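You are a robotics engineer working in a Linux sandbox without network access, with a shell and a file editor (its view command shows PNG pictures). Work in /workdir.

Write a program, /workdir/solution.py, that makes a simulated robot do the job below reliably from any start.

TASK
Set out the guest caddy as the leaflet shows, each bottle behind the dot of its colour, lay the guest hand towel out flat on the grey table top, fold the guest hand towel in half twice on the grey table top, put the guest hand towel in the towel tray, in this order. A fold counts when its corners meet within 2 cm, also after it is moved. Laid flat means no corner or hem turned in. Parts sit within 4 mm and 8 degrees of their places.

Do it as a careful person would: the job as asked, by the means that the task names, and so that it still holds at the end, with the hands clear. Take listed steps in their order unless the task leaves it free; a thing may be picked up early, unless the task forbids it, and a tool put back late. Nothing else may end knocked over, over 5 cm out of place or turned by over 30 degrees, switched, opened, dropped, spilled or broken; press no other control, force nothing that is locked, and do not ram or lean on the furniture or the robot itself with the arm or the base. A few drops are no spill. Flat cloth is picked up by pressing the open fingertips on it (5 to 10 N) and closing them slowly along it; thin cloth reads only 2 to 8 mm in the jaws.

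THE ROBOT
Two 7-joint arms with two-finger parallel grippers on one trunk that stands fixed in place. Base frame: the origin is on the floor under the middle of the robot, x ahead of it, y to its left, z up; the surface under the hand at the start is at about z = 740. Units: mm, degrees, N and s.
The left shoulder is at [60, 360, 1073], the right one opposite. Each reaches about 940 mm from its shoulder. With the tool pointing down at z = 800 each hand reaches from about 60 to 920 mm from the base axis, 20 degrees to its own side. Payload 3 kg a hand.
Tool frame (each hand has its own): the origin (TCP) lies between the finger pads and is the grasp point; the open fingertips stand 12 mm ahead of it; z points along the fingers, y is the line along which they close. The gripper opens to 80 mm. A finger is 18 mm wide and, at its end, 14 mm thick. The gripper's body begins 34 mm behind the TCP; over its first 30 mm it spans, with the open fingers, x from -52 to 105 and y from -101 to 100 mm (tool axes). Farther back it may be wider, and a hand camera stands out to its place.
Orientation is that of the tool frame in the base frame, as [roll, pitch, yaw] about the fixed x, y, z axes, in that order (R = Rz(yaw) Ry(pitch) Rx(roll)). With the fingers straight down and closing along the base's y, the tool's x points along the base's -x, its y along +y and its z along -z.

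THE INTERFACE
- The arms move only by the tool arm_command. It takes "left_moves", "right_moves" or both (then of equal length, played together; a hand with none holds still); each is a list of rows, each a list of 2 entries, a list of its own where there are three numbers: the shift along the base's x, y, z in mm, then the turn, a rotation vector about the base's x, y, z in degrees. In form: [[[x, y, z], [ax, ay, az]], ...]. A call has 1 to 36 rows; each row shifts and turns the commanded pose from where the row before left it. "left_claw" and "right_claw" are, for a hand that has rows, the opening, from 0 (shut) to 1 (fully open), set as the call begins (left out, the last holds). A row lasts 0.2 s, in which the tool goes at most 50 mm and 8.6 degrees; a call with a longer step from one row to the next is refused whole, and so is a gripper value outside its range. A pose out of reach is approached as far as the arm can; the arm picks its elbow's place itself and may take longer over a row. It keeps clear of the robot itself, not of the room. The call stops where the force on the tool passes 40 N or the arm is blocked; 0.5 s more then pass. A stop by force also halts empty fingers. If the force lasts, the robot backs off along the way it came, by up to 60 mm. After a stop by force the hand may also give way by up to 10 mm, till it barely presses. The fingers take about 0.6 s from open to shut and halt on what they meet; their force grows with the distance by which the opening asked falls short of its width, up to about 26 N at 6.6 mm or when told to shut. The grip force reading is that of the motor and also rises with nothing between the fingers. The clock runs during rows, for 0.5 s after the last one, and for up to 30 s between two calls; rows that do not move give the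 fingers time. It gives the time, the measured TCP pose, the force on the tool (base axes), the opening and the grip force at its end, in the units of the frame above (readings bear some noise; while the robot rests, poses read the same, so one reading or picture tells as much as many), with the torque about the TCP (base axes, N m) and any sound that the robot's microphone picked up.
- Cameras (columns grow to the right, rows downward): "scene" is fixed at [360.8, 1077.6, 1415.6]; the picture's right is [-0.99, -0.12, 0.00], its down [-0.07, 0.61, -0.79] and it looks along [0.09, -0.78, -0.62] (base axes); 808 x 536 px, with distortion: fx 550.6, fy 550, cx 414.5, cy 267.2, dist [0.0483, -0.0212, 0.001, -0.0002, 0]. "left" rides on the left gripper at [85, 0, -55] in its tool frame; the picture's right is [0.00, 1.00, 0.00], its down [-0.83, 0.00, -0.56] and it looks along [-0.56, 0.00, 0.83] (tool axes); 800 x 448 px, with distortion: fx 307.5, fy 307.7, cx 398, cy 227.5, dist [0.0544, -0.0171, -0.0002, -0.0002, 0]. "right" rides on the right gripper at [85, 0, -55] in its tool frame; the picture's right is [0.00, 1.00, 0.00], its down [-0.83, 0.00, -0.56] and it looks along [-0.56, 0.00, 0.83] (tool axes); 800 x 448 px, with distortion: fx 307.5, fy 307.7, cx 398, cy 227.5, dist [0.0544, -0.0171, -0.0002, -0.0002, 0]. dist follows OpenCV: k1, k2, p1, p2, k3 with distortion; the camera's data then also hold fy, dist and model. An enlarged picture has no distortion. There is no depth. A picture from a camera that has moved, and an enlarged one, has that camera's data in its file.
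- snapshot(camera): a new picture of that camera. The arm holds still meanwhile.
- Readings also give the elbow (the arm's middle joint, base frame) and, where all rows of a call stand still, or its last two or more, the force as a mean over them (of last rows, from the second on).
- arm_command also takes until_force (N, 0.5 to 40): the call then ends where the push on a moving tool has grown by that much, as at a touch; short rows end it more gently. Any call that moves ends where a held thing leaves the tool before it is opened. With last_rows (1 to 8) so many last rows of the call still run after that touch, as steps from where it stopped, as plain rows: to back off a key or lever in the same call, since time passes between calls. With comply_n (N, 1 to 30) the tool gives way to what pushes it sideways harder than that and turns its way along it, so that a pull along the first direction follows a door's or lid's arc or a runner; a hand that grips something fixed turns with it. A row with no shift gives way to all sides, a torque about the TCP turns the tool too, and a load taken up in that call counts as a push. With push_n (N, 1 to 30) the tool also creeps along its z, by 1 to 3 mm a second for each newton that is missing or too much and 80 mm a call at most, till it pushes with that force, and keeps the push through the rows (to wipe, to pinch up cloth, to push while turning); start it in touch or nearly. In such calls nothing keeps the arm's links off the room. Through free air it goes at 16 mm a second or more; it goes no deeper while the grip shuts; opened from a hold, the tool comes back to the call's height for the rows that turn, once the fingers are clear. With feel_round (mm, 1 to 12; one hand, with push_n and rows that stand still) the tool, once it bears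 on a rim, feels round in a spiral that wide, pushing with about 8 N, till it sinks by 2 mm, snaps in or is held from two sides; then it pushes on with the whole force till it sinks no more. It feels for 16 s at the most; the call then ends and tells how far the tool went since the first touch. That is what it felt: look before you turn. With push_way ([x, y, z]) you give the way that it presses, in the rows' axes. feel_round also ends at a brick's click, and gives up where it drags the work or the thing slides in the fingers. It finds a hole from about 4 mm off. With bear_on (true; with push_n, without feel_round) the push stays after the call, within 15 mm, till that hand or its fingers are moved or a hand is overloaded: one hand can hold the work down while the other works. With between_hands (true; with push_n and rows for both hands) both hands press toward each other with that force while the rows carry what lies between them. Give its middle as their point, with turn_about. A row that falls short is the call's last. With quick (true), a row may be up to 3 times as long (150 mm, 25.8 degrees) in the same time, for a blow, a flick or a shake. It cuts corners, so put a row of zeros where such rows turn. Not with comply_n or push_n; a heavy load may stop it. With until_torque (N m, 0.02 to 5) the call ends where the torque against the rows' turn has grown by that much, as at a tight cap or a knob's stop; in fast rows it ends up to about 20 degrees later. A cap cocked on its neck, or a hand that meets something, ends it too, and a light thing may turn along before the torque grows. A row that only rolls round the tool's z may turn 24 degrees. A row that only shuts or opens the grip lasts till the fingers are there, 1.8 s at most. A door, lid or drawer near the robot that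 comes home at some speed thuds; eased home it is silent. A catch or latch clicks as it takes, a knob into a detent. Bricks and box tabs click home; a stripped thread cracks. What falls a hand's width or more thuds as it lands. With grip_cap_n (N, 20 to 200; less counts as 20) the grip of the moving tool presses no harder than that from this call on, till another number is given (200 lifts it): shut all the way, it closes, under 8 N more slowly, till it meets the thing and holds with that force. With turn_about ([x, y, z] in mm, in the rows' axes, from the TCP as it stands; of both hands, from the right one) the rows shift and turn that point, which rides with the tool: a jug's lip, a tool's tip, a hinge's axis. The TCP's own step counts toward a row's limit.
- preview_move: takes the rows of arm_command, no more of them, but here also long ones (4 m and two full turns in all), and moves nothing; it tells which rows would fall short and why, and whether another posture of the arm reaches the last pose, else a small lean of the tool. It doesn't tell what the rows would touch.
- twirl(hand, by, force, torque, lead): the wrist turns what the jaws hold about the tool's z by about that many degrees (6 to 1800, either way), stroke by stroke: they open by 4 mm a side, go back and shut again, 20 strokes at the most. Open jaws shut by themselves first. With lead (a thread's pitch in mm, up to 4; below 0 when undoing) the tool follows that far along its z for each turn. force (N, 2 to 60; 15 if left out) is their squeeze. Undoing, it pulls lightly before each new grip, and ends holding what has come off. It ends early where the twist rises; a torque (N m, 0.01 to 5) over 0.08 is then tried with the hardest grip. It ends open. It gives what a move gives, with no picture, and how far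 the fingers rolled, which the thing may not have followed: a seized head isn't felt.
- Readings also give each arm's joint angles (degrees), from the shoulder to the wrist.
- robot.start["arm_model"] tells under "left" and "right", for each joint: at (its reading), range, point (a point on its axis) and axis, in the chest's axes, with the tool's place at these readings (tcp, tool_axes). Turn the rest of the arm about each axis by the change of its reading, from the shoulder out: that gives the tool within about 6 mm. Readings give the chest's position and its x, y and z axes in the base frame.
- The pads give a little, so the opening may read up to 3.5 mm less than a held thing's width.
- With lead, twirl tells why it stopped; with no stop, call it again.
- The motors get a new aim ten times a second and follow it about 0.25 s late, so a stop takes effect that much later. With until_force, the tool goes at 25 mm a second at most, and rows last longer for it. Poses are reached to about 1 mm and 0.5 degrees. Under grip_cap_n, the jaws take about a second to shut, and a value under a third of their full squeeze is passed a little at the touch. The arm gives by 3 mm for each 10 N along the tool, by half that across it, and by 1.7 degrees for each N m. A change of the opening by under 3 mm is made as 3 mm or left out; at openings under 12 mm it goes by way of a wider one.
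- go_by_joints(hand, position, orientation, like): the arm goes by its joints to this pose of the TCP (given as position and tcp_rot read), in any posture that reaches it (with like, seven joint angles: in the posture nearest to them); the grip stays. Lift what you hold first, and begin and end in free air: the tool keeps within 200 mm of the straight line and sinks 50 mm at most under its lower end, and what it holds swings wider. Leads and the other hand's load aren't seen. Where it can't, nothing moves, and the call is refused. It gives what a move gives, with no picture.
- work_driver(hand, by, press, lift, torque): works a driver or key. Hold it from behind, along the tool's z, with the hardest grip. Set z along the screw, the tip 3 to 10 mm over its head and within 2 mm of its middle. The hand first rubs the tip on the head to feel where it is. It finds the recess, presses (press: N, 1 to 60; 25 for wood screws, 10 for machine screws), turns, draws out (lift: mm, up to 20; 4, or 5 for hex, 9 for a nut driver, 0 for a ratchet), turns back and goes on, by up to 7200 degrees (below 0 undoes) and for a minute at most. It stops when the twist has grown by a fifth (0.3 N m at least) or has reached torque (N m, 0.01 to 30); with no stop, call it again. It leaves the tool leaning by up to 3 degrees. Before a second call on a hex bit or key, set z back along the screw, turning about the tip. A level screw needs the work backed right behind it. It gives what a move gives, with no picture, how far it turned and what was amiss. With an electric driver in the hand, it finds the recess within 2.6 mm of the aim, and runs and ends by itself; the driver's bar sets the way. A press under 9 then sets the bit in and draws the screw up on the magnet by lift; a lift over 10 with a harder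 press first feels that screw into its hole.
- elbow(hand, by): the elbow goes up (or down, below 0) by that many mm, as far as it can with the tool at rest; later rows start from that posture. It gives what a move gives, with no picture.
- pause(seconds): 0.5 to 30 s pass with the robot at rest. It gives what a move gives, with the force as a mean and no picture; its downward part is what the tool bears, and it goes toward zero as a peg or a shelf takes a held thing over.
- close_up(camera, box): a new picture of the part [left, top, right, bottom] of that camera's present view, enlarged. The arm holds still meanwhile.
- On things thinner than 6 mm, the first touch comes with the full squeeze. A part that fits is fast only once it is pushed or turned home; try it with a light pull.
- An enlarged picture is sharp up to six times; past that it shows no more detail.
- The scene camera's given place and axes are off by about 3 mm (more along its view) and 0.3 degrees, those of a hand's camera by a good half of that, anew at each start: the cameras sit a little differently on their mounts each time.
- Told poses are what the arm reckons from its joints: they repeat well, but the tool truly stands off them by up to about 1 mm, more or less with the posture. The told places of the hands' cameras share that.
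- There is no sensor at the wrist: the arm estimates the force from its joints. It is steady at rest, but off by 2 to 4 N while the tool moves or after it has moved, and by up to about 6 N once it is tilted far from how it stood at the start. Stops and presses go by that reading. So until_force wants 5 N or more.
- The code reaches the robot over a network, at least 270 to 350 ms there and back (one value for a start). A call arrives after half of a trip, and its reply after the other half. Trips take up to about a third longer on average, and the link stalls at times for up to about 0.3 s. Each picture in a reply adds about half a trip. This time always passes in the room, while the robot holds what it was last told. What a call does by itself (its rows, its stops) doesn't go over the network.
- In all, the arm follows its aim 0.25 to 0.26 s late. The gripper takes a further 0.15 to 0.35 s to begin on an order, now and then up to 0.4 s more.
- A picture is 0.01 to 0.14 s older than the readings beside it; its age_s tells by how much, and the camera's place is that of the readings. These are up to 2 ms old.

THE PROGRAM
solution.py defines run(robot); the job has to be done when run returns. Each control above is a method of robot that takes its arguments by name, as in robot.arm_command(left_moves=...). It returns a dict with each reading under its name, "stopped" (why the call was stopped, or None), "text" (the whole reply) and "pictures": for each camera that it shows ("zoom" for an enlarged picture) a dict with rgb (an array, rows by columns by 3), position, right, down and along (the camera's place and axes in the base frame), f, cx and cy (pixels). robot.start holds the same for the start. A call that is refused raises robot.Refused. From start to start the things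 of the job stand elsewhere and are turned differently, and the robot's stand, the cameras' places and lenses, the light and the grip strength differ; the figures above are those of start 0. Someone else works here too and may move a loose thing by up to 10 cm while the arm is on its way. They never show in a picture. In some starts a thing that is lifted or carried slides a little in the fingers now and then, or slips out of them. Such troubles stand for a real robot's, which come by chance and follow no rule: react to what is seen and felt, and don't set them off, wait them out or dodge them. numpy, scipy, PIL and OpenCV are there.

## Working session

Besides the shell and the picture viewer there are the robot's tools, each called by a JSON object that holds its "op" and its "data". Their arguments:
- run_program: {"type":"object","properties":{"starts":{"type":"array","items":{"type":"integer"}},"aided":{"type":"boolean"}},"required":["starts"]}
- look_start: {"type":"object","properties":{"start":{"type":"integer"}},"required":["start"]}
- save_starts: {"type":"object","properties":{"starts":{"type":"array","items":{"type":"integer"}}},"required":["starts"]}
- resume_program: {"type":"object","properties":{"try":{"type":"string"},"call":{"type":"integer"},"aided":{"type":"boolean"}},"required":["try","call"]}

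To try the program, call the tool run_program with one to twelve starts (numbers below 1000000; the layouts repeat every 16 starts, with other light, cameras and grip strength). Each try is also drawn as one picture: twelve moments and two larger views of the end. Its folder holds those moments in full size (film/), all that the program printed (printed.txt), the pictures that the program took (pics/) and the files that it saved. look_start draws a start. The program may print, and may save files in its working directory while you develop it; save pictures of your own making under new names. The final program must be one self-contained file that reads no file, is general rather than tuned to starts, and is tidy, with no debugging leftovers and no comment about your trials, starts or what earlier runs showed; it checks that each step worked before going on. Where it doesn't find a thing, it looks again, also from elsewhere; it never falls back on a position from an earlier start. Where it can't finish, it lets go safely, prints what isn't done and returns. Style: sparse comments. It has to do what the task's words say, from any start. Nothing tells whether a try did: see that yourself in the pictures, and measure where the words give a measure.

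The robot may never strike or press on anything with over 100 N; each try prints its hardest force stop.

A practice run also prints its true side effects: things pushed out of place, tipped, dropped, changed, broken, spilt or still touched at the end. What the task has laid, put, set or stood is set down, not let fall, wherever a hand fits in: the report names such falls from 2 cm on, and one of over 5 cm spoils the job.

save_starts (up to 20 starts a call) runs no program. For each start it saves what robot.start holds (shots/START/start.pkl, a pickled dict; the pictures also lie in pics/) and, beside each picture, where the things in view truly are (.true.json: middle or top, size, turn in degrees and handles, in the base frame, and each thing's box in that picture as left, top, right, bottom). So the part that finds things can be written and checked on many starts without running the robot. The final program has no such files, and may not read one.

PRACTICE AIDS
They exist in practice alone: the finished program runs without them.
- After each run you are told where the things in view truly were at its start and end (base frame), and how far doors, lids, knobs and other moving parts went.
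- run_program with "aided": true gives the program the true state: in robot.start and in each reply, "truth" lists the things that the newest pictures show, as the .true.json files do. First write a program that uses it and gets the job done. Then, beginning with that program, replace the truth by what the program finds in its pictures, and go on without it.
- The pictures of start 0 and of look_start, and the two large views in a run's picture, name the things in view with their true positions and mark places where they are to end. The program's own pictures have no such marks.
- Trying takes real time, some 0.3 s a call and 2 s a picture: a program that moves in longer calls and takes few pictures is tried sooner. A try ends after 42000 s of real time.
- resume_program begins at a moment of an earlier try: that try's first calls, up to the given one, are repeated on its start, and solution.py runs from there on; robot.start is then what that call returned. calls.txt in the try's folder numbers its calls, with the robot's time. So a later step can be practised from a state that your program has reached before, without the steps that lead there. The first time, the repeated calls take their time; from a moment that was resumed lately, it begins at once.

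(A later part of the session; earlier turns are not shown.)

```bash
cd /workdir; ls; wc -l src/*.py; cat src/g_towel.py
```

```text
__pycache__
dev
pics
runs
shots
solution.py
src
src_017
src_020
src_022
src_023
src_027
src_028
src_029
src_030
src_031
src_032
src_033
src_039
start0
   310 src/a_base.py
   315 src/b_sight.py
   202 src/c_things.py
   146 src/d_bench.py
   423 src/e_caddy.py
   128 src/f_outline.py
   704 src/g_towel.py
    28 src/h_main.py
  2256 total


# ---------------------------------------------------------------- holding cloth

# The inner finger pins the cloth so deep from its edge. The outer one pushes the edge up against it, and by its height
# over the table takes that many of the layers. What ends up in the jaws falls flat again when they open.
Pinch = namedtuple("Pinch", "layers taken depth gap inner outer from_side in_jaws")
SINGLE = Pinch(1, 1, 34, 41, 3.6, 1.0, 18, 35)
DOUBLE = Pinch(2, 2, 56, 62, 7.2, 0.3, 15, 49)
PACKET = Pinch(4, 4, 66, 73, 14.4, -0.5, 0, 49)
TOP_LAYER = Pinch(2, 1, 48, 55, 9.0, 8.7, 28, 40)
TOP_CORNER = Pinch(4, 1, 44, 50, 18.4, 19.6, 20, 40)
ARM_GIVE = 1.8
AHEAD = vec(1, 0)


def together(*steps):
    return {hand: [step[hand] for step in steps] for hand in steps[0]}


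def raised(poses, z):
    return {hand: moved(pose, z=z) for hand, pose in poses.items()}


def tips_of(pose):
    return carry(frame_of(pose), (0, 0, FINGERTIP))


def wrist_gap(poses):
    wrists, tips = (np.subtract(*[carry(frame_of(pose), (0, 0, z)) for pose in poses.values()]) for z in (-207, 0))
    return min(norm(wrists) - 30 * abs(tips[0]) / norm(tips), norm(tips) + 110)


def elbow_room(poses):
    """0 where two hands have room beside each other, infinite where they would meet."""
    gap = wrist_gap(poses) if len(poses) > 1 else math.inf
    return max(0, 256 - gap) if gap > 205 else math.inf


def eased(poses, line=None):
    """The same fingertips, with the hands leaning as far as their reach needs: along the line, if one is given."""
    choices = []
    for hand, pose in poses.items():
        tips, best = tips_of(pose), []
        sideways = left_of(way(pose[3]))
        for toward in (sideways, way(azimuth(hand, tips))) if line is None else (line,):
            options = [(angle, tips_at(tips[:2], tips[2], pose[3], pose[4:] + angle * toward)) for angle in range(-68, 69, 4)]
            best.append(min(((min(strain(hand, p), 100 + abs(stretch(hand, p) - 450)) + 0.35 * abs(angle)
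                              + 20 * max(0, TABLE + 12 - p[2] - (PALM @ axes(p)[2]).min()), p)
                             for angle, p in options), key=cost_of))
        choices.append(best)
    options = [(sum(cost for cost, _ in choice), dict(zip(poses, (pose for _, pose in choice))))
               for choice in itertools.product(*choices)]
    return min(options, key=lambda option: option[0] + min(elbow_room(option[1]), 200))[1]


def deeper(pinch, misses):
    more = min(4 * misses, 8, 80 - pinch.gap)
    return pinch._replace(depth=pinch.depth + more, gap=pinch.gap + more, in_jaws=pinch.in_jaws + 0.7 * more)


def facing(corners):
    """For each hand, the way along the hem toward the other."""
    return {hand: unit(corners[OTHER[hand]] - corners[hand]) for hand in corners}


def across(corners, toward):
    normal = left_of(facing(corners)["left"])
    return normal * np.sign(normal @ toward)


def midway(corners):
    return np.mean(list(corners.values()), 0)


def on_hem(hand, spot, along, inward, z, pitch=0.0, roll=0.0):
    """Fingers astride a line along the hem, with the camera outward."""
    return tips_at(spot, z, easy_yaw(hand, spot, heading(along)), pitch * along + roll * inward)


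def slope_of(pinch):
    return (pinch.inner - pinch.outer) / (pinch.gap + 14)


def pinching(hand, corner, along, inward, pinch, pitch):
    spot = corner + pinch.from_side * along + (pinch.depth - pinch.gap / 2) * inward
    z = TABLE + 0.3 + pinch.inner - slope_of(pinch) * pinch.gap / 2 + 0.157 * abs(pitch)
    return on_hem(hand, spot, along, inward, z, pitch, math.degrees(slope_of(pinch)))


def inward_of(pose, pinch):
    closing = left_of(way(pose[3]))
    return closing * np.sign(closing @ pose[4:] * slope_of(pinch))


def respaced(corners, span):
    """Corners so far apart; of two that lie one behind the other, the far one stays."""
    along, excess = facing(corners), norm(np.subtract(*corners.values())) - span
    return {hand: corner + along[hand] * excess * (1 + along[hand][0]) / 2 for hand, corner in corners.items()}


def abreast(hands, half, middle, z, onward=AHEAD):
    """Poses that hold a hem so high, square to the way onward."""
    return eased({hand: tips_at(middle + half * SIDE[hand] * left_of(onward), TABLE + z, heading(onward) - 90 * SIDE[hand])
                  for hand in hands})


def swing(start, goal):
    """Steps from one hold to another in which the hands turn round their middle, and rise early."""
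    ends = [{hand: tips_of(pose) for hand, pose in poses.items()} for poses in (start, goal)]
    steps = []
    for share in (0.25, 0.5, 0.75):
        step, middle = {}, np.average([midway(end) for end in ends], 0, (1 - share, share))
        for hand in start:
            first, last = (end[hand][:2] - midway(end)[:2] for end in ends)
            angle = heading(last) + (1 - share) * wrap(heading(first) - heading(last))
            xy = middle[:2] + np.interp(share, (0, 1), (norm(first), norm(last))) * way(angle)
            z = np.interp(math.sqrt(share), (0, 1), [end[hand][2] for end in ends])
            step[hand] = tips_at(xy, z, np.interp(share, (0, 1), (start[hand][3], goal[hand][3])))
        steps.append(eased(step))
    return steps + [goal]


def trailing(hands, half, origin, onward, length, spare=0):
    """Steps from where the towel hangs free to where its held hem lies at the origin, and the rest onward from it.
    The free end lands nearer by the spare length, which piles up under the hands."""
    path = np.array([(length + 44, length + 14)] * 5 + [(length + 4, length - 16), (0.815 * length, 0.85 * length),
                                                         (0.45 * length, 0.44 * length), (60, 48), (SINGLE.in_jaws, 10)])
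    if spare:
        path = np.maximum(path - (spare, 0), (75, 45))
    return [abreast(hands, half, origin + far * onward, z, onward) for far, z in path]


def clear_of(blocks, poses):
    """The same poses, raised as far as the hands need."""
    return next((higher for higher in (raised(poses, z) for z in range(0, 160, 12))
                 if all(crowding(pose, 30, blocks) < math.inf for pose in higher.values())), raised(poses, 160))


def level_quad(near, depth):
    return near + np.array([(depth, -0.5), (depth, 0.5), (0, 0.5), (0, -0.5)]) * (1, WIDTH)


# ---------------------------------------------------------------- the towel

Stroke = namedtuple("Stroke", "cost starts targets pitches picks drops")
FOLDED_LENGTH, FOLDED_WIDTH = 207.0, 153.0
SHAPES = ((LENGTH, WIDTH, 16), (FOLDED_LENGTH, WIDTH, 24), (FOLDED_LENGTH, FOLDED_WIDTH, 36))
TRAY_FLOOR, TRAY_ROOM = TABLE + 6, vec(138, 103)
# In the second fold the upper layer takes the shorter way round, so the first one sets it a little aside.
SET_ASIDE, MEET, WIPE = 11.0, 20.0, 45.0


class Towel:
    def __init__(self, bench):
        self.bench, self.arms, self.eyes = bench, bench.arms, bench.eyes
        self.where = bench.caddy[:2, 3] + (-70, 380)
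        self.near = self.far = self.sideways = None
        self.misses = self.slides = self.peels = self.idle = self.redone = 0
        self.hint, self.shunned = ([], 0), []
        self.hem_end, self.packet = 0.0, False
        self.set_aside, self.apart = SET_ASIDE, [math.inf] * 3

    # ---- seeing

    def look(self, layers=1):
        """The whole outline, from above."""
        best = None
        for distance, shift in ((560, 0), (560, 0), (620, 0), (620, 250), (620, -250)):
            view = self.bench.look_at(self.where + (-15, shift), distance - 50 * layers)
            self.bench.spot_tray([view])
            outline = Outline(view, layers)
            if outline.area:
                best, self.where = outline, outline.middle
                if outline.seen.mean() > (0.995 if distance < 600 else 0.9):
                    break
        if best is None:
            raise GiveUp("the towel isn't found")
        return best

    def sight(self, corners, outward, layers, within):
        """Each hand's camera finds its corner anew; None if one doesn't."""
        along, found = facing(corners), {}
        for hand, corner in corners.items():
            outline = Outline(self.eyes.look(hand), layers)
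            found[hand] = outline.square_corner(corner, heading(outward - along[hand]), within)
        return None if any(corner is None for corner in found.values()) else found

    # ---- planning

    def stroke(self, starts, targets, pinch, blocks):
        """The best lean of each hand along the hem for taking these corners to those."""
        onward, rated = unit(midway(targets) - midway(starts)), {}
        for hand in HANDS:
            along, ahead, rated[hand] = facing(starts)[hand], facing(targets)[hand], []
            for pitch in range(-30, 31, 6):
                poses = [pinching(hand, starts[hand], along, across(starts, onward), pinch, pitch),
                         on_hem(hand, targets[hand] + pinch.from_side * ahead - pinch.in_jaws * onward, ahead, onward,
                                TABLE + 6 + 12 * pinch.taken, pitch)]
                cost = sum(strain(hand, pose) for pose in poses) + 0.3 * abs(pitch) + 0.4 * max(0, 24 * along[0] - pitch) * (along[0] > 0.7)
                if cost < math.inf:
                    rated[hand].append((cost + sum(crowding(moved(pose, z=2), pinch.gap, blocks) for pose in poses), pitch, *poses))
        options = [Stroke(math.inf, starts, targets, None, None, None)]
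        for pair in itertools.product(*rated.values()):
            costs, pitches, picks, drops = (dict(zip(HANDS, values)) for values in zip(*pair))
            options.append(Stroke(sum(costs.values()) + elbow_room(picks), starts, targets, pitches, picks, drops))
        return min(options, key=cost_of)

    def first_strokes(self, quad, far, blocks):
        targets = {hand: far + (0, WIDTH / 2 * SIDE[hand]) for hand in HANDS}
        return [self.stroke({"left": quad[2], "right": quad[3]}, targets, SINGLE, blocks)]

    def second_strokes(self, quad, sideways, blocks):
        order = (0, 1) if sideways > 0 else (1, 0)
        return sorted((self.stroke(*({far: quad[a], OTHER[far]: quad[3 - a]} for a in order), DOUBLE, blocks)
                       for far in HANDS), key=cost_of)

    def choose_site(self):
        """Where the near hem is to lie when the towel is spread, where the far one when it is folded,
        and toward which side the second fold goes."""
        blocks, edge, rated = self.bench.blocks(), self.bench.edge, []
        area = lattice((0, LENGTH), (-WIDTH / 2, WIDTH / 2), step=12)
        area = area[np.abs((area - (LENGTH / 2, 0)) / (LENGTH, WIDTH)).max(1) > 0.49]
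        for near in lattice((edge + 12, edge + 132), self.bench.caddy[1, 3] + (270, 550), step=8):
            clear = np.array([block.beside(area + near).min() for block in blocks])
            folded = min(norm(near + (9, 135 * SIDE[hand]) - SHOULDER[hand][:2]) for hand in HANDS)
            far = max(norm(near + (LENGTH, 135 * SIDE[hand]) - SHOULDER[hand][:2]) for hand in HANDS)
            rated.append((np.sum((40 - clear).clip(0) ** 2) / 16 + max(0, edge + 34 - near[0]) ** 2 / 8
                          + max(0, 325 - folded) ** 2 / 25 + max(0, far - 790) ** 2 / 400
                          + sum(4 * max(0, 24 - norm(near - old)) for old in self.shunned), near))
        for _, self.near in sorted(rated, key=cost_of)[:40]:
            if self.first_strokes(level_quad(self.near, LENGTH), self.near + (280, 0), blocks)[0].cost < math.inf:
                break
        rated = []
        for shift in lattice((200, 320), (-40, 40), step=40):
            far = self.near + shift
            clear = min(block.beside(area * (0.6, 1) + far - (FOLDED_LENGTH + 20, 0)).min() for block in blocks)
            cost = (self.first_strokes(level_quad(self.near, LENGTH), far, blocks)[0].cost + max(0, 45 - clear) ** 2 / 12
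                    + 0.3 * abs(shift[1]) + 0.03 * abs(far[0] - 580))
            half = level_quad(far - (FOLDED_LENGTH, 0), FOLDED_LENGTH)
            rated += [(cost + stroke.cost - 4 * sideways, far, sideways, stroke)
                      for sideways in (1, -1) for stroke in self.second_strokes(half, sideways, blocks)]
        rated.sort(key=cost_of)
        _, self.far, self.sideways, _ = next((option for option in rated if option[0] < math.inf
                                              and self.approach(option[3].picks, option[3].drops)), rated[0])
        self.shunned.append(self.near)

    def grips(self, hand, corner, sense, pinch, blocks):
        """(cost, pose) for the ways to pinch the hem that leaves a corner anticlockwise (1) or clockwise (-1)."""
        hem, found = heading(corner.inward) - sense * corner.angle / 2, []
        side = pinch.from_side + np.clip(pinch.depth / math.tan(math.radians(min(corner.angle, 90))), 0, 16)
        for skew, pitch in itertools.product((0, -14, 16, -26, 32), range(-36, 37, 6)):
            if pitch == -36 and found and min(map(cost_of, found)) < 15 + abs(skew):
                break
            along = way(hem - sense * skew)
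            at = corner.at + (side - 0.5 * skew) * way(hem) - pinch.from_side * along
            pose = pinching(hand, at, along, sense * left_of(along), pinch, pitch)
            cost = strain(hand, pose) + 0.3 * abs(pitch) + abs(skew) if tips_of(pose)[0] > self.bench.edge + 8 else math.inf
            if cost < math.inf and (crowded := crowding(moved(pose, z=2), pinch.gap, blocks)) < 15:
                found.append((cost + crowded, pose))
        return found

    def hem_grips(self, first, second, pinch):
        """Poses of both hands for pinching the ends of a hem, the best first, then some with more room between them."""
        blocks, found = self.bench.blocks(), []
        for hand in HANDS:
            turning = wrap(heading((first.at - second.at) * SIDE[hand]) - 90)
            if abs(turning) > 135:
                continue
            untwisted = ([grip for grip in self.grips(h, *end, pinch, blocks) if abs(grip[1][3] + 90 * SIDE[h] - turning) < 120]
                         for h, end in ((hand, (first, 1)), (OTHER[hand], (second, -1))))
            options = [(a + b + elbow_room({hand: p, OTHER[hand]: q}) + abs(turning) / 4, {hand: p, OTHER[hand]: q})
                       for (a, p), (b, q) in itertools.product(*untwisted)]
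            while options:
                found.append(min(options, key=cost_of))
                options = [option for option in options if wrist_gap(option[1]) > wrist_gap(found[-1][1]) + 35]
        return [poses for cost, poses in sorted(found, key=cost_of)[:5] if cost < 170]

    def crosswise_site(self):
< truncated lines 310-469 >
...r).clip(0)
                + 8 * (self.bench.edge + 15 - body[..., 0].min(1)).clip(0))
        shift = shifts[np.argmin(cost + 1000 * (norm(shifts, axis=1) < 35))]
        self.hint = ends + shift, -2.5
        return self.drag(outline, ends.mean(0) + 65 * left_of(unit(second.at - first.at)), shift + 30 * unit(shift))

    def draw_aside(self):
        """Draws the towel away from the caddy, and off the parts that it covers."""
        outline, middle = self.look(), self.bench.caddy[:2, 3]
        nearest = outline.points[norm(outline.points - middle, axis=1).argmin()]
        away = unit(unit(outline.middle - nearest) + (0, 1))
        self.drag(outline, nearest + 95 * unit(outline.middle - nearest), 130 * away)

    def spread(self, outline):
        """One round toward a flat towel: it is laid by the likeliest hem."""
        (spots, weight), self.hint = self.hint, ([], 0)

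        def doubt(hem):
            return hem[0] + weight * all(any(norm(end.at - spot) < 75 for spot in spots) for end in hem[1:])

        pinch, hems = deeper(SINGLE, self.misses), sorted(outline.hems(), key=doubt)[:8]
        if outline.is_rectangle(*SHAPES[1]) and self.peels < 2:
            pinch, hems = TOP_LAYER._replace(outer=TOP_LAYER.outer + 1 + 2 * self.peels), [(0, *outline.end_corners(self.hem_end))]
            self.peels += 1
        elif self.packet or any(outline.is_rectangle(*SHAPES[1], ahead) for ahead in (0, 90)):
            hems = []
        if self.misses > 3 or self.misses and outline.points[:, 0].min() < self.bench.edge:
            hems = []
        for hem in hems:
            ends, second_best = hem[1:], doubt(hem) > doubt(hems[0]) + 0.7
            if second_best and outline.area < 0.7 and self.slides < 2:
                self.slides += 1
                if self.draw_in(outline, *hems[0][1:]):
                    return
            poses = next(filter(self.hover, self.hem_grips(*ends, pinch)), None)
            if poses:
                self.slides, self.hint = 0, ([end.at for end in ends], 2 * self.misses - 1)
                if not self.pinch(poses, pinch):
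                    return
                doubled = max(map(self.arms.gap, HANDS)) > 4.85 + 0.7 * pinch.layers
                if doubled and pinch.layers > 1:
                    return self.release(HANDS, pinch.gap)
                self.hint, self.peels = ([], 0), self.peels * doubled
                return self.lay(poses, doubled)
        self.misses = self.slides = self.peels = 0
        self.shake_out(outline)

    # ---- folding

    def take_hem(self, stroke, pinch):
        """Looks at two corners again from above them, and pinches them; gives the distance between them."""
        inward = across(stroke.starts, midway(stroke.targets) - midway(stroke.starts))
        corners = self.sight(stroke.starts, -inward, pinch.layers, 30)
        if not corners:
            return None
        poses = {hand: pinching(hand, corners[hand], facing(corners)[hand], inward, pinch, stroke.pitches[hand]) for hand in HANDS}
        if not self.pinch(poses, pinch):
            return None
        if min(map(self.arms.gap, HANDS)) < 2.4 * pinch.taken:
            self.misses += 1
            return self.release(HANDS, pinch.gap)
        return norm(np.subtract(*corners.values()))

    def turn_over(self, strokes, pinch, length, aim):
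        """Carries a hem over the towel's middle; in the first fold the whole towel is drawn along to the far end of the site.
        It aims by the corners that it sees at the targets. Gives the stroke as it was done, if it was."""
        pinch = deeper(pinch, self.misses)
        stroke = next((s for s in strokes if s.cost < math.inf and self.hover(s.picks, s.drops)), None)
        span = stroke and self.take_hem(stroke, pinch)
        self.idle = 0 if span else self.idle + 1
        if not span:
            return None
        targets = stroke.targets
        onward = across(targets, midway(targets) - midway(stroke.starts))
        flap, low = length / 2 - pinch.in_jaws, TABLE + 6 + 12 * pinch.taken

        def over(back, z):
            corners, along = aim(targets, span), facing(targets)
            poses = {hand: on_hem(hand, corners[hand] + pinch.from_side * along[hand] - back * onward, along[hand],
                                  onward, z, stroke.pitches[hand]) for hand in HANDS}
            return eased(poses, onward) if z > low + 30 else poses

        def arc(along, up):
            return over(length / 2 - along * flap, low + up * flap)

        peel = [{hand: moved(pose, 15 * onward, 40) for hand, pose in self.held(HANDS).items()}]
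        peel += [over(back, TABLE + z) for back, z in ((271, 195), (211, 234), (178, 175))] if pinch.layers == 1 else [
            arc(-0.55, 0.65), arc(-0.05, 0.92)]
        for steps, within in ((peel, 70), (None, 25)):
            if not self.carry(*(steps or (arc(0.4, 0.8), arc(0.64, 0.5), arc(0.82, 0.25)))):
                return self.put_down()
            targets = self.sight(targets, onward, pinch.layers, within) or targets
            onward = across(targets, onward)
        if not self.carry(arc(0.95, 0.06), arc(1, 0), arc(1, 0), step=15):
            return self.put_down()
        self.release(HANDS, 26 + 6 * pinch.layers, WIPE * onward)
        self.where, self.hem_end, self.peels, self.packet = midway(targets) - length / 4 * onward, 0.0, 0, pinch.layers > 1
        return stroke._replace(targets=targets)

    def gauge(self, hand, target, normals, layers):
        """Along the two normals: how far the top layer's corner, and how far the outermost, lie beyond the target."""
        view = self.eyes.look(hand)
        top = top_corner(view, target, normals, layers)
        outer = Outline(view, layers).square_corner(target, heading(normals.sum(0)), 50)
        return None if top is None or outer is None else (normals @ (top - target), normals @ (outer - target))

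    def allowance(self):
        """The more often the towel has been begun again, the less is asked of it."""
        return MEET + 1.5 * max(0, self.redone - 5)

    def good_enough(self, stage, apart):
        self.apart[stage] = apart
        good = apart < self.allowance()
        self.redone += not good
        return good

    def scatter(self, stroke, lead):
        """How far apart the corners lie that the first fold has brought together."""
        targets, along, seen = stroke.targets, facing(stroke.targets), {}
        onward = across(targets, AHEAD)
        self.arms.follow(together(eased({hand: on_hem(hand, targets[hand] + 22 * along[hand] + 55 * onward, along[hand], onward,
                                                      TABLE + 135, stroke.pitches[hand]) for hand in HANDS})), gap=80)
        for hand in HANDS:
            seen[hand] = self.gauge(hand, targets[hand], np.array([onward, -along[hand]]), 2)
            if not seen[hand]:
                return math.inf
        staying, turning = seen[lead][0] + (1.5, 2), seen[OTHER[lead]][0] + (3, 0)
        self.set_aside = staying[1]
        return max(norm(staying), norm(turning) - 1)

    def first_fold(self, outline):
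        lead = "left" if self.sideways > 0 else "right"

        def aim(targets, span):
            along, onward = facing(targets)[OTHER[lead]], across(targets, AHEAD)
            slack = max(1, norm(np.subtract(*targets.values())) - span)
            # A thin grip holds less of the hem.
            ahead = {hand: np.interp(self.arms.gap(hand), (3.1, 4.3), (7, 0)) for hand in HANDS}
            return {hand: targets[hand] + (SET_ASIDE + sense * slack / 2) * along + (ahead[hand] - short) * onward
                    for hand, sense, short in ((lead, -1, 10), (OTHER[lead], 1, 3))}

        stroke = self.turn_over(self.first_strokes(outline.quad(), self.far, self.bench.blocks()), SINGLE, LENGTH, aim)
        return 1 if stroke and self.good_enough(0, self.scatter(stroke, lead)) else 0

    def second_fold(self, outline):
        def aim(targets, span):
            # Carrying the packet will shift its upper half toward the hem end.
            return {hand: corner - (4, 3 * self.sideways) for hand, corner in respaced(targets, span - 2).items()}

        stroke = self.turn_over(self.second_strokes(outline.quad(), self.sideways, self.bench.blocks()), DOUBLE, WIDTH, aim)
        if not stroke:
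            return 1
        lowest = max(stroke.targets.values(), key=lambda corner: corner[0]) - (0, self.set_aside * self.sideways)
        return 2 if self.good_enough(1, self.square_up(self.look(4), lowest)) else 0

    # ---- the packet

    def in_tray(self, points):
        local = carry(np.linalg.inv(self.bench.tray), at_height(points, TABLE))[..., :2]
        return bool((np.abs(local) < TRAY_ROOM + 4).all())

    def floor(self, xy):
        return TRAY_FLOOR if self.in_tray(xy) else TABLE

    def ways_to_move(self, outline, middle, directions):
        """(cost, way, pinch, steps): the hem end is pinched, lifted till the packet hangs, and trailed down."""
        quad, blocks = outline.quad(self.hem_end), self.bench.blocks(hollow=True)
        along, under = unit(quad[1] - quad[0]), self.floor(outline.middle) - TABLE
        inward, hanging, end = left_of(along), FOLDED_LENGTH - PACKET.in_jaws, FOLDED_LENGTH / 2 - PACKET.in_jaws - 8
        aside = self.sideways * (norm(quad[1] - quad[0]) / 2 - 55)
        spot = quad[:2].mean(0) + aside * along
        for hand, sense, onward in itertools.product(HANDS, (1, -1), directions):
            picks = [moved(pinching(hand, spot, sense * along, inward, PACKET, pitch), z=under) for pitch in range(-18, 19, 6)]
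            cost, pick = min(((strain(hand, pose) + abs(pose[4:] @ along) + crowding(moved(pose, z=3), PACKET.gap, blocks), pose)
                              for pose in picks), key=cost_of)
            yaw = easy_yaw(hand, middle, pick[3] + heading(onward) - heading(-inward) + 4 * self.sideways)
            steps = [eased({hand: moved(pick, (back * hanging + 25) * inward, up * hanging + 35)})
                     for back, up in ((0.03, 0), (0.2, 0.5), (0.4, 1.2))]
            steps += [eased({hand: tips_at(middle + (aside - 14 * self.sideways) * left_of(onward) + (end - back * hanging) * onward,
                                           TRAY_FLOOR + 28 + up * hanging, yaw)}, onward)
                      for back, up in ((1.05, 1.25), (1.03, 0.88), (0.82, 0.65), (0.42, 0.3), (0.18, 0.08), (0, 0))]
            cost += sum(strain(hand, step[hand]) + 0.2 * norm(step[hand][4:]) for step in steps[3:]) / 3 + 0.05 * abs(yaw - pick[3])
            yield cost + norm(steps[-1][hand][4:]), onward, {hand: pick}, steps

    def transfer(self, outline, middle, directions):
        """Moves the packet, to lie there with its hem end toward one of the directions."""
        ways = sorted(self.ways_to_move(outline, middle, directions), key=cost_of)
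        onward, poses, steps = next((w[1:] for w in ways if w[0] < math.inf and self.hover(w[2], *w[3])), (None,) * 3)
        taken = poses and self.pinch(poses, PACKET)
        self.idle = 0 if taken else self.idle + 1
        if not taken:
            return False
        if not (self.carry(*steps[:4]) and self.arms.hold(poses, 3) and self.carry(*steps[4:])):
            return self.put_down()
        self.release(poses, 80)
        self.where, self.hem_end = middle, heading(onward)
        return True

    def inspect(self, outline):
        """Where the packet's top corner lies, the way from there to the outermost, and the normals of its two open sides."""
        quad = outline.quad(self.hem_end)
        corner, onward = quad[int(self.sideways > 0)], unit(quad[0] - quad[3] + quad[1] - quad[2])
        normals = np.array([onward, self.sideways * left_of(onward)])
        rated = []
        for hand, yaw, slant in itertools.product(HANDS, range(0, 360, 30), (0, 12, 24)):
            pose = looking(vec(corner - 5 * normals.sum(0), TABLE + 20), 210, easy_yaw(hand, corner, yaw), slant)
            rated.append((strain(hand, pose) + slant + 0.1 * abs(wrap(yaw - azimuth(hand, corner))), hand, pose))
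        _, hand, pose = min(rated, key=cost_of)
        self.bench.park(OTHER[hand])
        self.arms.travel(hand, pose, self.bench.headroom(), gap=80)
        seen = self.gauge(hand, corner, normals, 4)
        return seen and (corner + seen[0] @ normals, (seen[1] - seen[0]) @ normals, normals)

    def take_corner(self, outline, seen=None, lift=-1.5):
        """Pinches the packet's top corner alone; gives the hand and its pose if it holds."""
        seen = seen or self.inspect(outline)
        if not seen:
            return None
        corner, _, (onward, outward) = seen
        blocks, under, rated = self.bench.blocks(hollow=True), self.floor(corner) - TABLE, []
        pinch = TOP_CORNER._replace(outer=TOP_CORNER.outer + lift)
        for hand, sense, pitch in itertools.product(HANDS, (1, -1), range(-24, 25, 8)):
            pose = pinching(hand, corner + (sense - 1) * pinch.from_side * onward, -sense * onward, -outward, pinch, pitch)
            pose = moved(pose, z=under)
            rated.append((strain(hand, pose) + 0.4 * abs(pitch) + crowding(moved(pose, z=2), pinch.gap, blocks, room=5), {hand: pose}))
        poses = next((poses for cost, poses in sorted(rated, key=cost_of)[:5] if cost < math.inf and self.hover(poses)), None)
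        return poses if poses and self.pinch(poses, pinch) else None

    def square_up(self, outline, lowest=None):
        """How far apart the four corners lie. The lowest can't be seen."""
        seen = outline.is_rectangle(*SHAPES[2], self.hem_end) and self.inspect(outline)
        if not seen:
            return math.inf
        corner, beyond, _ = seen
        return max(norm(beyond) - 1, 0 if lowest is None else norm(corner + beyond - lowest) - 5)

    def stow(self, outline):
        self.bench.find_tray()
        tray = self.bench.tray[:2]
        if not self.transfer(self.look(4), tray[:, 3], [tray[:, 0], -tray[:, 0]]):
            return 2
        outline = self.look(4)
        if not self.in_tray(outline.points):
            return 2
        return 3 if self.good_enough(2, self.square_up(outline)) else 0

    def advance(self, folds):
        """Takes the next step with a towel that should have so many folds; gives how many it has then, 3 once it is stowed."""
        outline = self.look(2 ** folds)
        if self.idle > 3:
            self.idle = 0
            self.choose_site()
        elif outline.is_rectangle(*SHAPES[folds], self.hem_end * (folds == 2)):
            return (self.first_fold, self.second_fold, self.stow)[folds](outline)
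        self.spread(outline)
        return 0

    def put_away(self):
        """True if the corners met at each stage."""
        self.choose_site()
        folds = 0
        for _ in range(60):
            folds = self.advance(folds)
            if folds == 3:
                return max(self.apart) < MEET
        raise GiveUp("the towel doesn't come out neatly folded")
```

```bash
cd /workdir; cat src/h_main.py; cat dev/w8.py; cat dev/x5.py; cat dev/mk.sh
```

```text
# ---------------------------------------------------------------- the job

def do_job(bench, undone):
    caddy = Caddy(bench)
    view = bench.get_bearings()
    caddy.read_dots(view)
    towel = Towel(bench)
    undone["caddy"] = caddy.set_out(view)
    for _ in range(2):
        if undone["caddy"]:
            towel.draw_aside()
            undone["caddy"] = caddy.set_out()
    undone["towel"] = [] if towel.put_away() else ["its corners meeting within 2 cm"]
    caddy.look_over()
    undone["caddy"] = caddy.set_out()


def run(robot):
    bench = Bench(robot)
    undone = {"caddy": [part.name for part in bench.parts], "towel": ["folding it and putting it in the tray"]}
    try:
        do_job(bench, undone)
    except Exception as reason:
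        print("Stopped:", reason)
    bench.clear_hands()
    print("\n".join(f"Not done, {job}: {', '.join(what)}" for job, what in undone.items() if what) or "Done.")
def state(T):
    C=tw()[T.order]; X=way(T.hem_end); N=np.array([X,T.sideways*left_of(X)])
    return [I([*(N@(c-C[0])[:2]),c[2]-740]) for c in C[1:]],spreadof(C[:,:2])
_in=Towel.inspect
def inspect(T,o):
    r=_in(T,o); tray=T.in_tray(o.middle)
    if hasattr(T,'order'): log(SPY.n,SPY.t,'INSP','tray' if tray else 'table',r and I(r[2]@r[1]),*state(T),sides(o,T.hem_end),*(['low',I(r[2]@(r[0]+r[1]-LOW[0])),I(LOW[0]-tw()[T.order[0],:2])] if r and LOW[0] is not None else [])); LOW[0]=None
    return r
Towel.inspect=inspect
_sq=Towel.square_up
LOW=[None]
def square_up(T,o,low=None):
    LOW[0]=low; r=_sq(T,o,low); log(SPY.n,SPY.t,'TRAY' if T.in_tray(o.middle) else 'ERR2',r<20,round(r,1) if r<99 else None,*state(T),'redone',T.redone); return r
Towel.square_up=square_up
_ff=Towel.first_fold
def first_fold(T,o):
    C=tw(); i=np.argsort(C[:,0]); B,A=(sorted(j,key=lambda k:-C[k,1]*T.sideways) for j in(i[:2],i[2:])); T.order=[A[0],B[0],B[1],A[1]]
    r=_ff(T,o); C=tw()[T.order]; f=vec(1,T.sideways,1)
    log(SPY.n,SPY.t,'ERR1',r,I((C[1]-C[0])*f),I((C[2]-C[3])*f),round(T.apart[0],1)); return r
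Towel.first_fold=first_fold
_lk=Towel.look
def look(T,layers=1):
    if SPY.t>LIMIT: raise GiveUp('time')
    o=_lk(T,layers); twlog(f'look a{o.area:.2f} {sides(o,T.hem_end)}'); return o
Towel.look=look
_lay=Towel.lay
def lay(T,p,d): log('   lay short' if d else '   lay sure'); return _lay(T,p,d)
Towel.lay=lay
LIMIT=950
def bt(s):
    t,c=SPY.truth.get('guest toothbrush'),SPY.truth['guest caddy']; F=upright(c['centre'],TABLE,c['yaw']+90)
    return t and f"true{(carry(np.linalg.inv(F),t['centre'])[:2]-(36.6,-98)).round()} z{t['foot_top_z'][0]} tilt{t['tilt']} yaw{I(wrap(t['yaw']-c['yaw']))} caddy{c['centre'][:2]} est{s.bench.caddy[:2,3]}"

_dj=do_job
def do_job(*a):
    try: _dj(*a); log(SPY.n,SPY.t,'DONE',a[1])
    except Exception:
        import traceback; log('CRASH',traceback.format_exc()[-500:]); raise
_run=run
@guarded
def run(robot):
    trace_towel(); trace(Caddy,'set_out',args=False); trace(Caddy,'put_in'); trace(Caddy,'look_over'); trace(Caddy,'plan',args=False); trace(Caddy,'see_brush_in_hole',lambda s,v:bt(s),False); trace(Towel,'crosswise_site')
    trace(Caddy,'is_home',lambda s,p,v:f'{tr(p.name)} seat{s.seat(p)[:2,3]}')
    _run(robot)
LIMIT=200
TRAYS={0:(496,592),1:(702,367),2:(577,376),3:(488,505),4:(681,420),5:(592,119),6:(644,351),7:(634,421),8:(646,365),9:(629,373),10:(710,374),11:(575,299),12:(583,475),13:(393,395),14:(449,557),15:(603,386)}
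def layout(b):
    t=SPY.truth.get('towel tray')
    if not t and b.tray is None: return 12
    c=vec(t['centre'][:2]) if t else b.tray[:2,3]
    return min(TRAYS,key=lambda k:norm(c-TRAYS[k]))
_rel=Towel.release
DIP=0
def release(T,hands,gap=50,shift=(0,0)):
    if len(hands)==2 and norm(shift)>40:
        T.bench.eyes.look('left'); log('   held',*state(T))
        if DIP and gap>35:
            T.arms.hold(hands,3,gap=gap); T.arms.command({h:[[[0,0,-DIP],[0,0,0]]] for h in hands})
    return _rel(T,hands,gap,shift)
Towel.release=release
@guarded
def run(robot):
    trace_towel(); b=Bench(robot); b.get_bearings(); loose(b); T=Towel(b); A=b.arms; L=layout(b); k=[0,1,2,3,6,7,9,10,11,12,14,15,4,5,8,13].index(L)
    G=globals(); G['SET_ASIDE']=[10,12][k%2]; G['DIP']=[0,4][k//2%2]; log('P1',SET_ASIDE,DIP)
    T.allowance=lambda:45
    T.choose_site(); o=flat(T,2)
    if not o: return
    G['LIMIT']=265; folds=T.first_fold(o)
    while folds<3 and (folds or SPY.t<150): folds=T.advance(folds)
#!/bin/bash
cd /workdir; fs=""; for f in "$@"; do fs="$fs dev/$f.py"; done; cat src/*.py dev/dbg.py dev/c3.py $fs > solution.py; python -m py_compile solution.py && wc -l solution.py
```

```bash
cd /workdir; sed -n 258,425p src/g_towel.py
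```

```text
            cost = strain(hand, pose) + 0.3 * abs(pitch) + abs(skew) if tips_of(pose)[0] > self.bench.edge + 8 else math.inf
            if cost < math.inf and (crowded := crowding(moved(pose, z=2), pinch.gap, blocks)) < 15:
                found.append((cost + crowded, pose))
        return found

    def hem_grips(self, first, second, pinch):
        """Poses of both hands for pinching the ends of a hem, the best first, then some with more room between them."""
        blocks, found = self.bench.blocks(), []
        for hand in HANDS:
            turning = wrap(heading((first.at - second.at) * SIDE[hand]) - 90)
            if abs(turning) > 135:
                continue
            untwisted = ([grip for grip in self.grips(h, *end, pinch, blocks) if abs(grip[1][3] + 90 * SIDE[h] - turning) < 120]
                         for h, end in ((hand, (first, 1)), (OTHER[hand], (second, -1))))
            options = [(a + b + elbow_room({hand: p, OTHER[hand]: q}) + abs(turning) / 4, {hand: p, OTHER[hand]: q})
                       for (a, p), (b, q) in itertools.product(*untwisted)]
            while options:
                found.append(min(options, key=cost_of))
                options = [option for option in options if wrist_gap(option[1]) > wrist_gap(found[-1][1]) + 35]
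        return [poses for cost, poses in sorted(found, key=cost_of)[:5] if cost < 170]

    def crosswise_site(self):
        """Where to lay a long hem so that both hands can then take the short one on the right."""
        for shift in sorted(lattice((20, 100), (50, 130), step=40), key=norm):
            near = self.near + shift
            ends = [Corner(near + (x, -190), way(inward), 90.0, 0.0, 0) for x, inward in ((0, 45), (WIDTH, 135))]
            if self.hem_grips(*ends, SINGLE):
                return near
        return self.near + (60, 70)

    def plain_grip(self, outline, wanted):
        """A pose for pinching a pleat out of the cloth, well inside the outline and near the wanted spot."""
        blocks, rated = self.bench.blocks(), []
        spots = lattice(*zip(outline.points.min(0), outline.points.max(0)), step=15)
        spots = sorted(spots, key=lambda spot: norm(spot - wanted) - 4 * min(outline.inside(spot), 40))
        tray = Block(self.bench.tray[:3, 3], TABLE + 35, (131, 96), heading(self.bench.tray[:, 0]))
        for rank, spot in enumerate(spots[:60]):
            in_tray = tray.beside(spot) < -40
            for hand, yaw in itertools.product(HANDS, (0, 45, 90, 135)):
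                pose = tips_at(spot, TABLE + 6 + 32 * in_tray, easy_yaw(hand, spot, yaw, 180))
                pose = eased({hand: pose}, way(yaw))[hand]
                cost = strain(hand, pose) + 0.3 * norm(pose[4:]) + rank if spot[0] > self.bench.edge + 45 else math.inf
                if cost < math.inf:
                    rated.append((cost + crowding(pose, 60, blocks), {hand: pose}))
            if rated and min(rated, key=cost_of)[0] < rank + 15:
                break
        return next((poses for cost, poses in sorted(rated, key=cost_of)[:6] if cost < math.inf and self.hover(poses)), None)

    # ---- handling

    def approach(self, poses, *later):
        """Paths to over these poses, if the hands can go on from there through the later ones."""
        for aside in (set(HANDS) - set(poses), HANDS):
            for hand in aside:
                self.bench.park(hand)
            paths = self.arms.routes(eased(raised(poses, 95)), self.bench.headroom())
            if self.arms.can_follow({hand: paths[hand] + [step[hand] for step in (poses, *later)] for hand in poses}):
                return paths
        return None

    def hover(self, poses, *later):
        paths = self.approach(poses, *later)
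        return paths and self.arms.follow(paths, gap=80)

    def pinch(self, poses, pinch):
        arms, near = self.arms, raised(poses, 3 + 2.4 * pinch.layers)
        arms.follow(together(eased(raised(poses, 65)), *[raised(poses, 42)] * 3), gap=pinch.gap)
        arms.follow(together(near), 8, until_force=9)
        if all(arms.pose(hand)[2] < near[hand][2] + 8 for hand in poses):
            arms.follow(together(*[raised(poses, -ARM_GIVE)] * 2), 0.8 + 0.4 * pinch.layers, grip_cap_n=20)
            self.squeeze({hand: inward_of(pose, pinch) for hand, pose in poses.items()}, pinch)
        self.misses = 0 if self.holds(poses) else self.misses + 1
        return not self.misses or self.release(poses, pinch.gap)

    def squeeze(self, inward, pinch):
        """Closes by steps, while the hands follow so that the inner fingers stay where they are."""
        gaps = (pinch.gap, 0.72 * pinch.gap, 0.46 * pinch.gap, 0)
        for wide, narrow, sink in zip(gaps, gaps[1:], (slope_of(pinch), slope_of(pinch) / 2, 0)):
            shift = (wide - max(narrow, 3 * pinch.taken)) / 4
            self.arms.command({hand: [[(shift * vec(way, -sink)).tolist(), [0, 0, 0]]] * 2 + [STILL]
                               for hand, way in inward.items()}, narrow)
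        self.arms.command({hand: [[[0, 0, 5], [0, 0, 0]]] + [STILL] * 2 for hand in inward}, 0)

    def pleat(self, poses):
        """Feels down onto the cloth and pinches it."""
        self.arms.hold(poses, gap=60)
        low = {hand: moved(pose, z=TABLE + 2.5 - carry(frame_of(pose), fingers(60))[:, 2].min()) for hand, pose in poses.items()}
        self.arms.follow(together(low), 5, until_force=6)
        self.arms.hold(poses, 4, push_n=7)
        self.arms.hold(poses, 6, gap=0, push_n=7, grip_cap_n=20)
        return self.holds(poses) or self.release(poses)

    def holds(self, hands):
        return all(1.2 < self.arms.gap(hand) < 27 for hand in hands)

    def held(self, hands):
        return {hand: self.arms.pose(hand) for hand in hands}

    def carry(self, *steps, step=25):
        paths = together(*steps)
        self.arms.follow(paths, step)
        return not self.arms.now["stopped"] and self.arms.lag(paths) < 25 and self.holds(paths)

    def release(self, hands, gap=50, shift=(0, 0)):
        rows = [STILL] * 3 + [[[*map(float, vec(shift) / 3), 0], [0, 0, 0]]] * (3 if any(shift) else 1)
        self.arms.command(dict.fromkeys(hands, rows), max(gap, *(self.arms.gap(hand) + 8 for hand in hands)))
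        poses = self.held(hands)
        self.arms.follow(together(raised(poses, 25), eased(raised(poses, 100))), 20)
        return False

    def diagonal(self, hand):
        onward = unit(vec(LENGTH, 200))
        return trailing([hand], 0, self.near + (15, -100), onward, 440)

    def put_down(self):
        """After a slip, whatever is still held is trailed down toward the robot."""
        hands = [hand for hand in HANDS if self.holds([hand])]
        if hands and self.arms.pose(hands[0])[2] > TABLE + 70:
            hand = hands[0]
            self.bench.park(OTHER[hand])
            self.carry(*[step for step in self.diagonal(hand)[4:] if step[hand][2] < self.arms.pose(hand)[2] + 30])
        self.where = self.near + (180, 0)
        return self.release(hands[:1] or HANDS)

    def draw_taut(self, half):
        """Parts the hands till the hem between them pulls; gives half their distance."""
        self.arms.follow(together(abreast(HANDS, 190, self.near + (150, 0), 280)), 2, until_force=6)
        return max(half, np.subtract(*[tips_of(self.arms.pose(hand)) for hand in HANDS])[1] / 2 - 2)

    def lay(self, poses, doubled):
        """Lifts the pinched towel till it hangs, and trails it down onto the site.
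        If the hands hold it doubled, the free end is laid where they can take it next."""
        lifted = eased(raised(poses, 50))
        half = np.clip(norm(np.subtract(*map(tips_of, poses.values()))) / 2 - 8, 110, 122)
        if not self.carry(lifted, *swing(lifted, abreast(HANDS, half, self.near + (150, 0), 280)), step=35):
            return self.put_down()
        half, spare = self.draw_taut(half), 100 * doubled
        if half > 148:
            origin, length = self.crosswise_site(), WIDTH
            steps = trailing(HANDS, min(half, 170), origin, AHEAD, WIDTH + 25)
        else:
            origin, length = self.near, LENGTH - spare
            steps = trailing(HANDS, half, origin, AHEAD, LENGTH, spare)
            self.hint = [origin + (length - 30, WIDTH / 2 * side) for side in (1, -1)], -2
        steps = [clear_of(self.bench.blocks(), step) for step in steps]
        if not (self.carry(*swing(self.held(HANDS), steps[0]), step=35) and self.carry(*steps[1:])):
            return self.put_down()
        self.where, self.hem_end = origin + (length / 2, 0), 180.0
        return self.release(HANDS, 32, -36 * AHEAD)

    def shake_out(self, outline):
        """Lets the towel hang from one hand, and trails it down."""
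        poses = self.packet and outline.is_rectangle(*SHAPES[2], self.hem_end) and self.take_corner(outline)
        if not poses:
            poses = self.plain_grip(outline, outline.points[np.argmax(outline.points @ (1, self.sideways))])
            if not poses:
                raise GiveUp("the towel is out of reach")
            if not self.pleat(poses):
                return
        (hand, pose), self.packet = *self.held(poses).items(), False
        lifted, steps = [eased({hand: moved(pose, z=z)}) for z in (60, 300)], self.diagonal(hand)
        if not (self.carry(*lifted, *swing(lifted[1], steps[0]), step=35) and self.carry(*steps[1:])):
            return self.put_down()
        self.where = self.near + (180, 0)
        self.release(poses)

    def drag(self, outline, spot, shift):
        """Draws the cloth near the spot over the table."""
```

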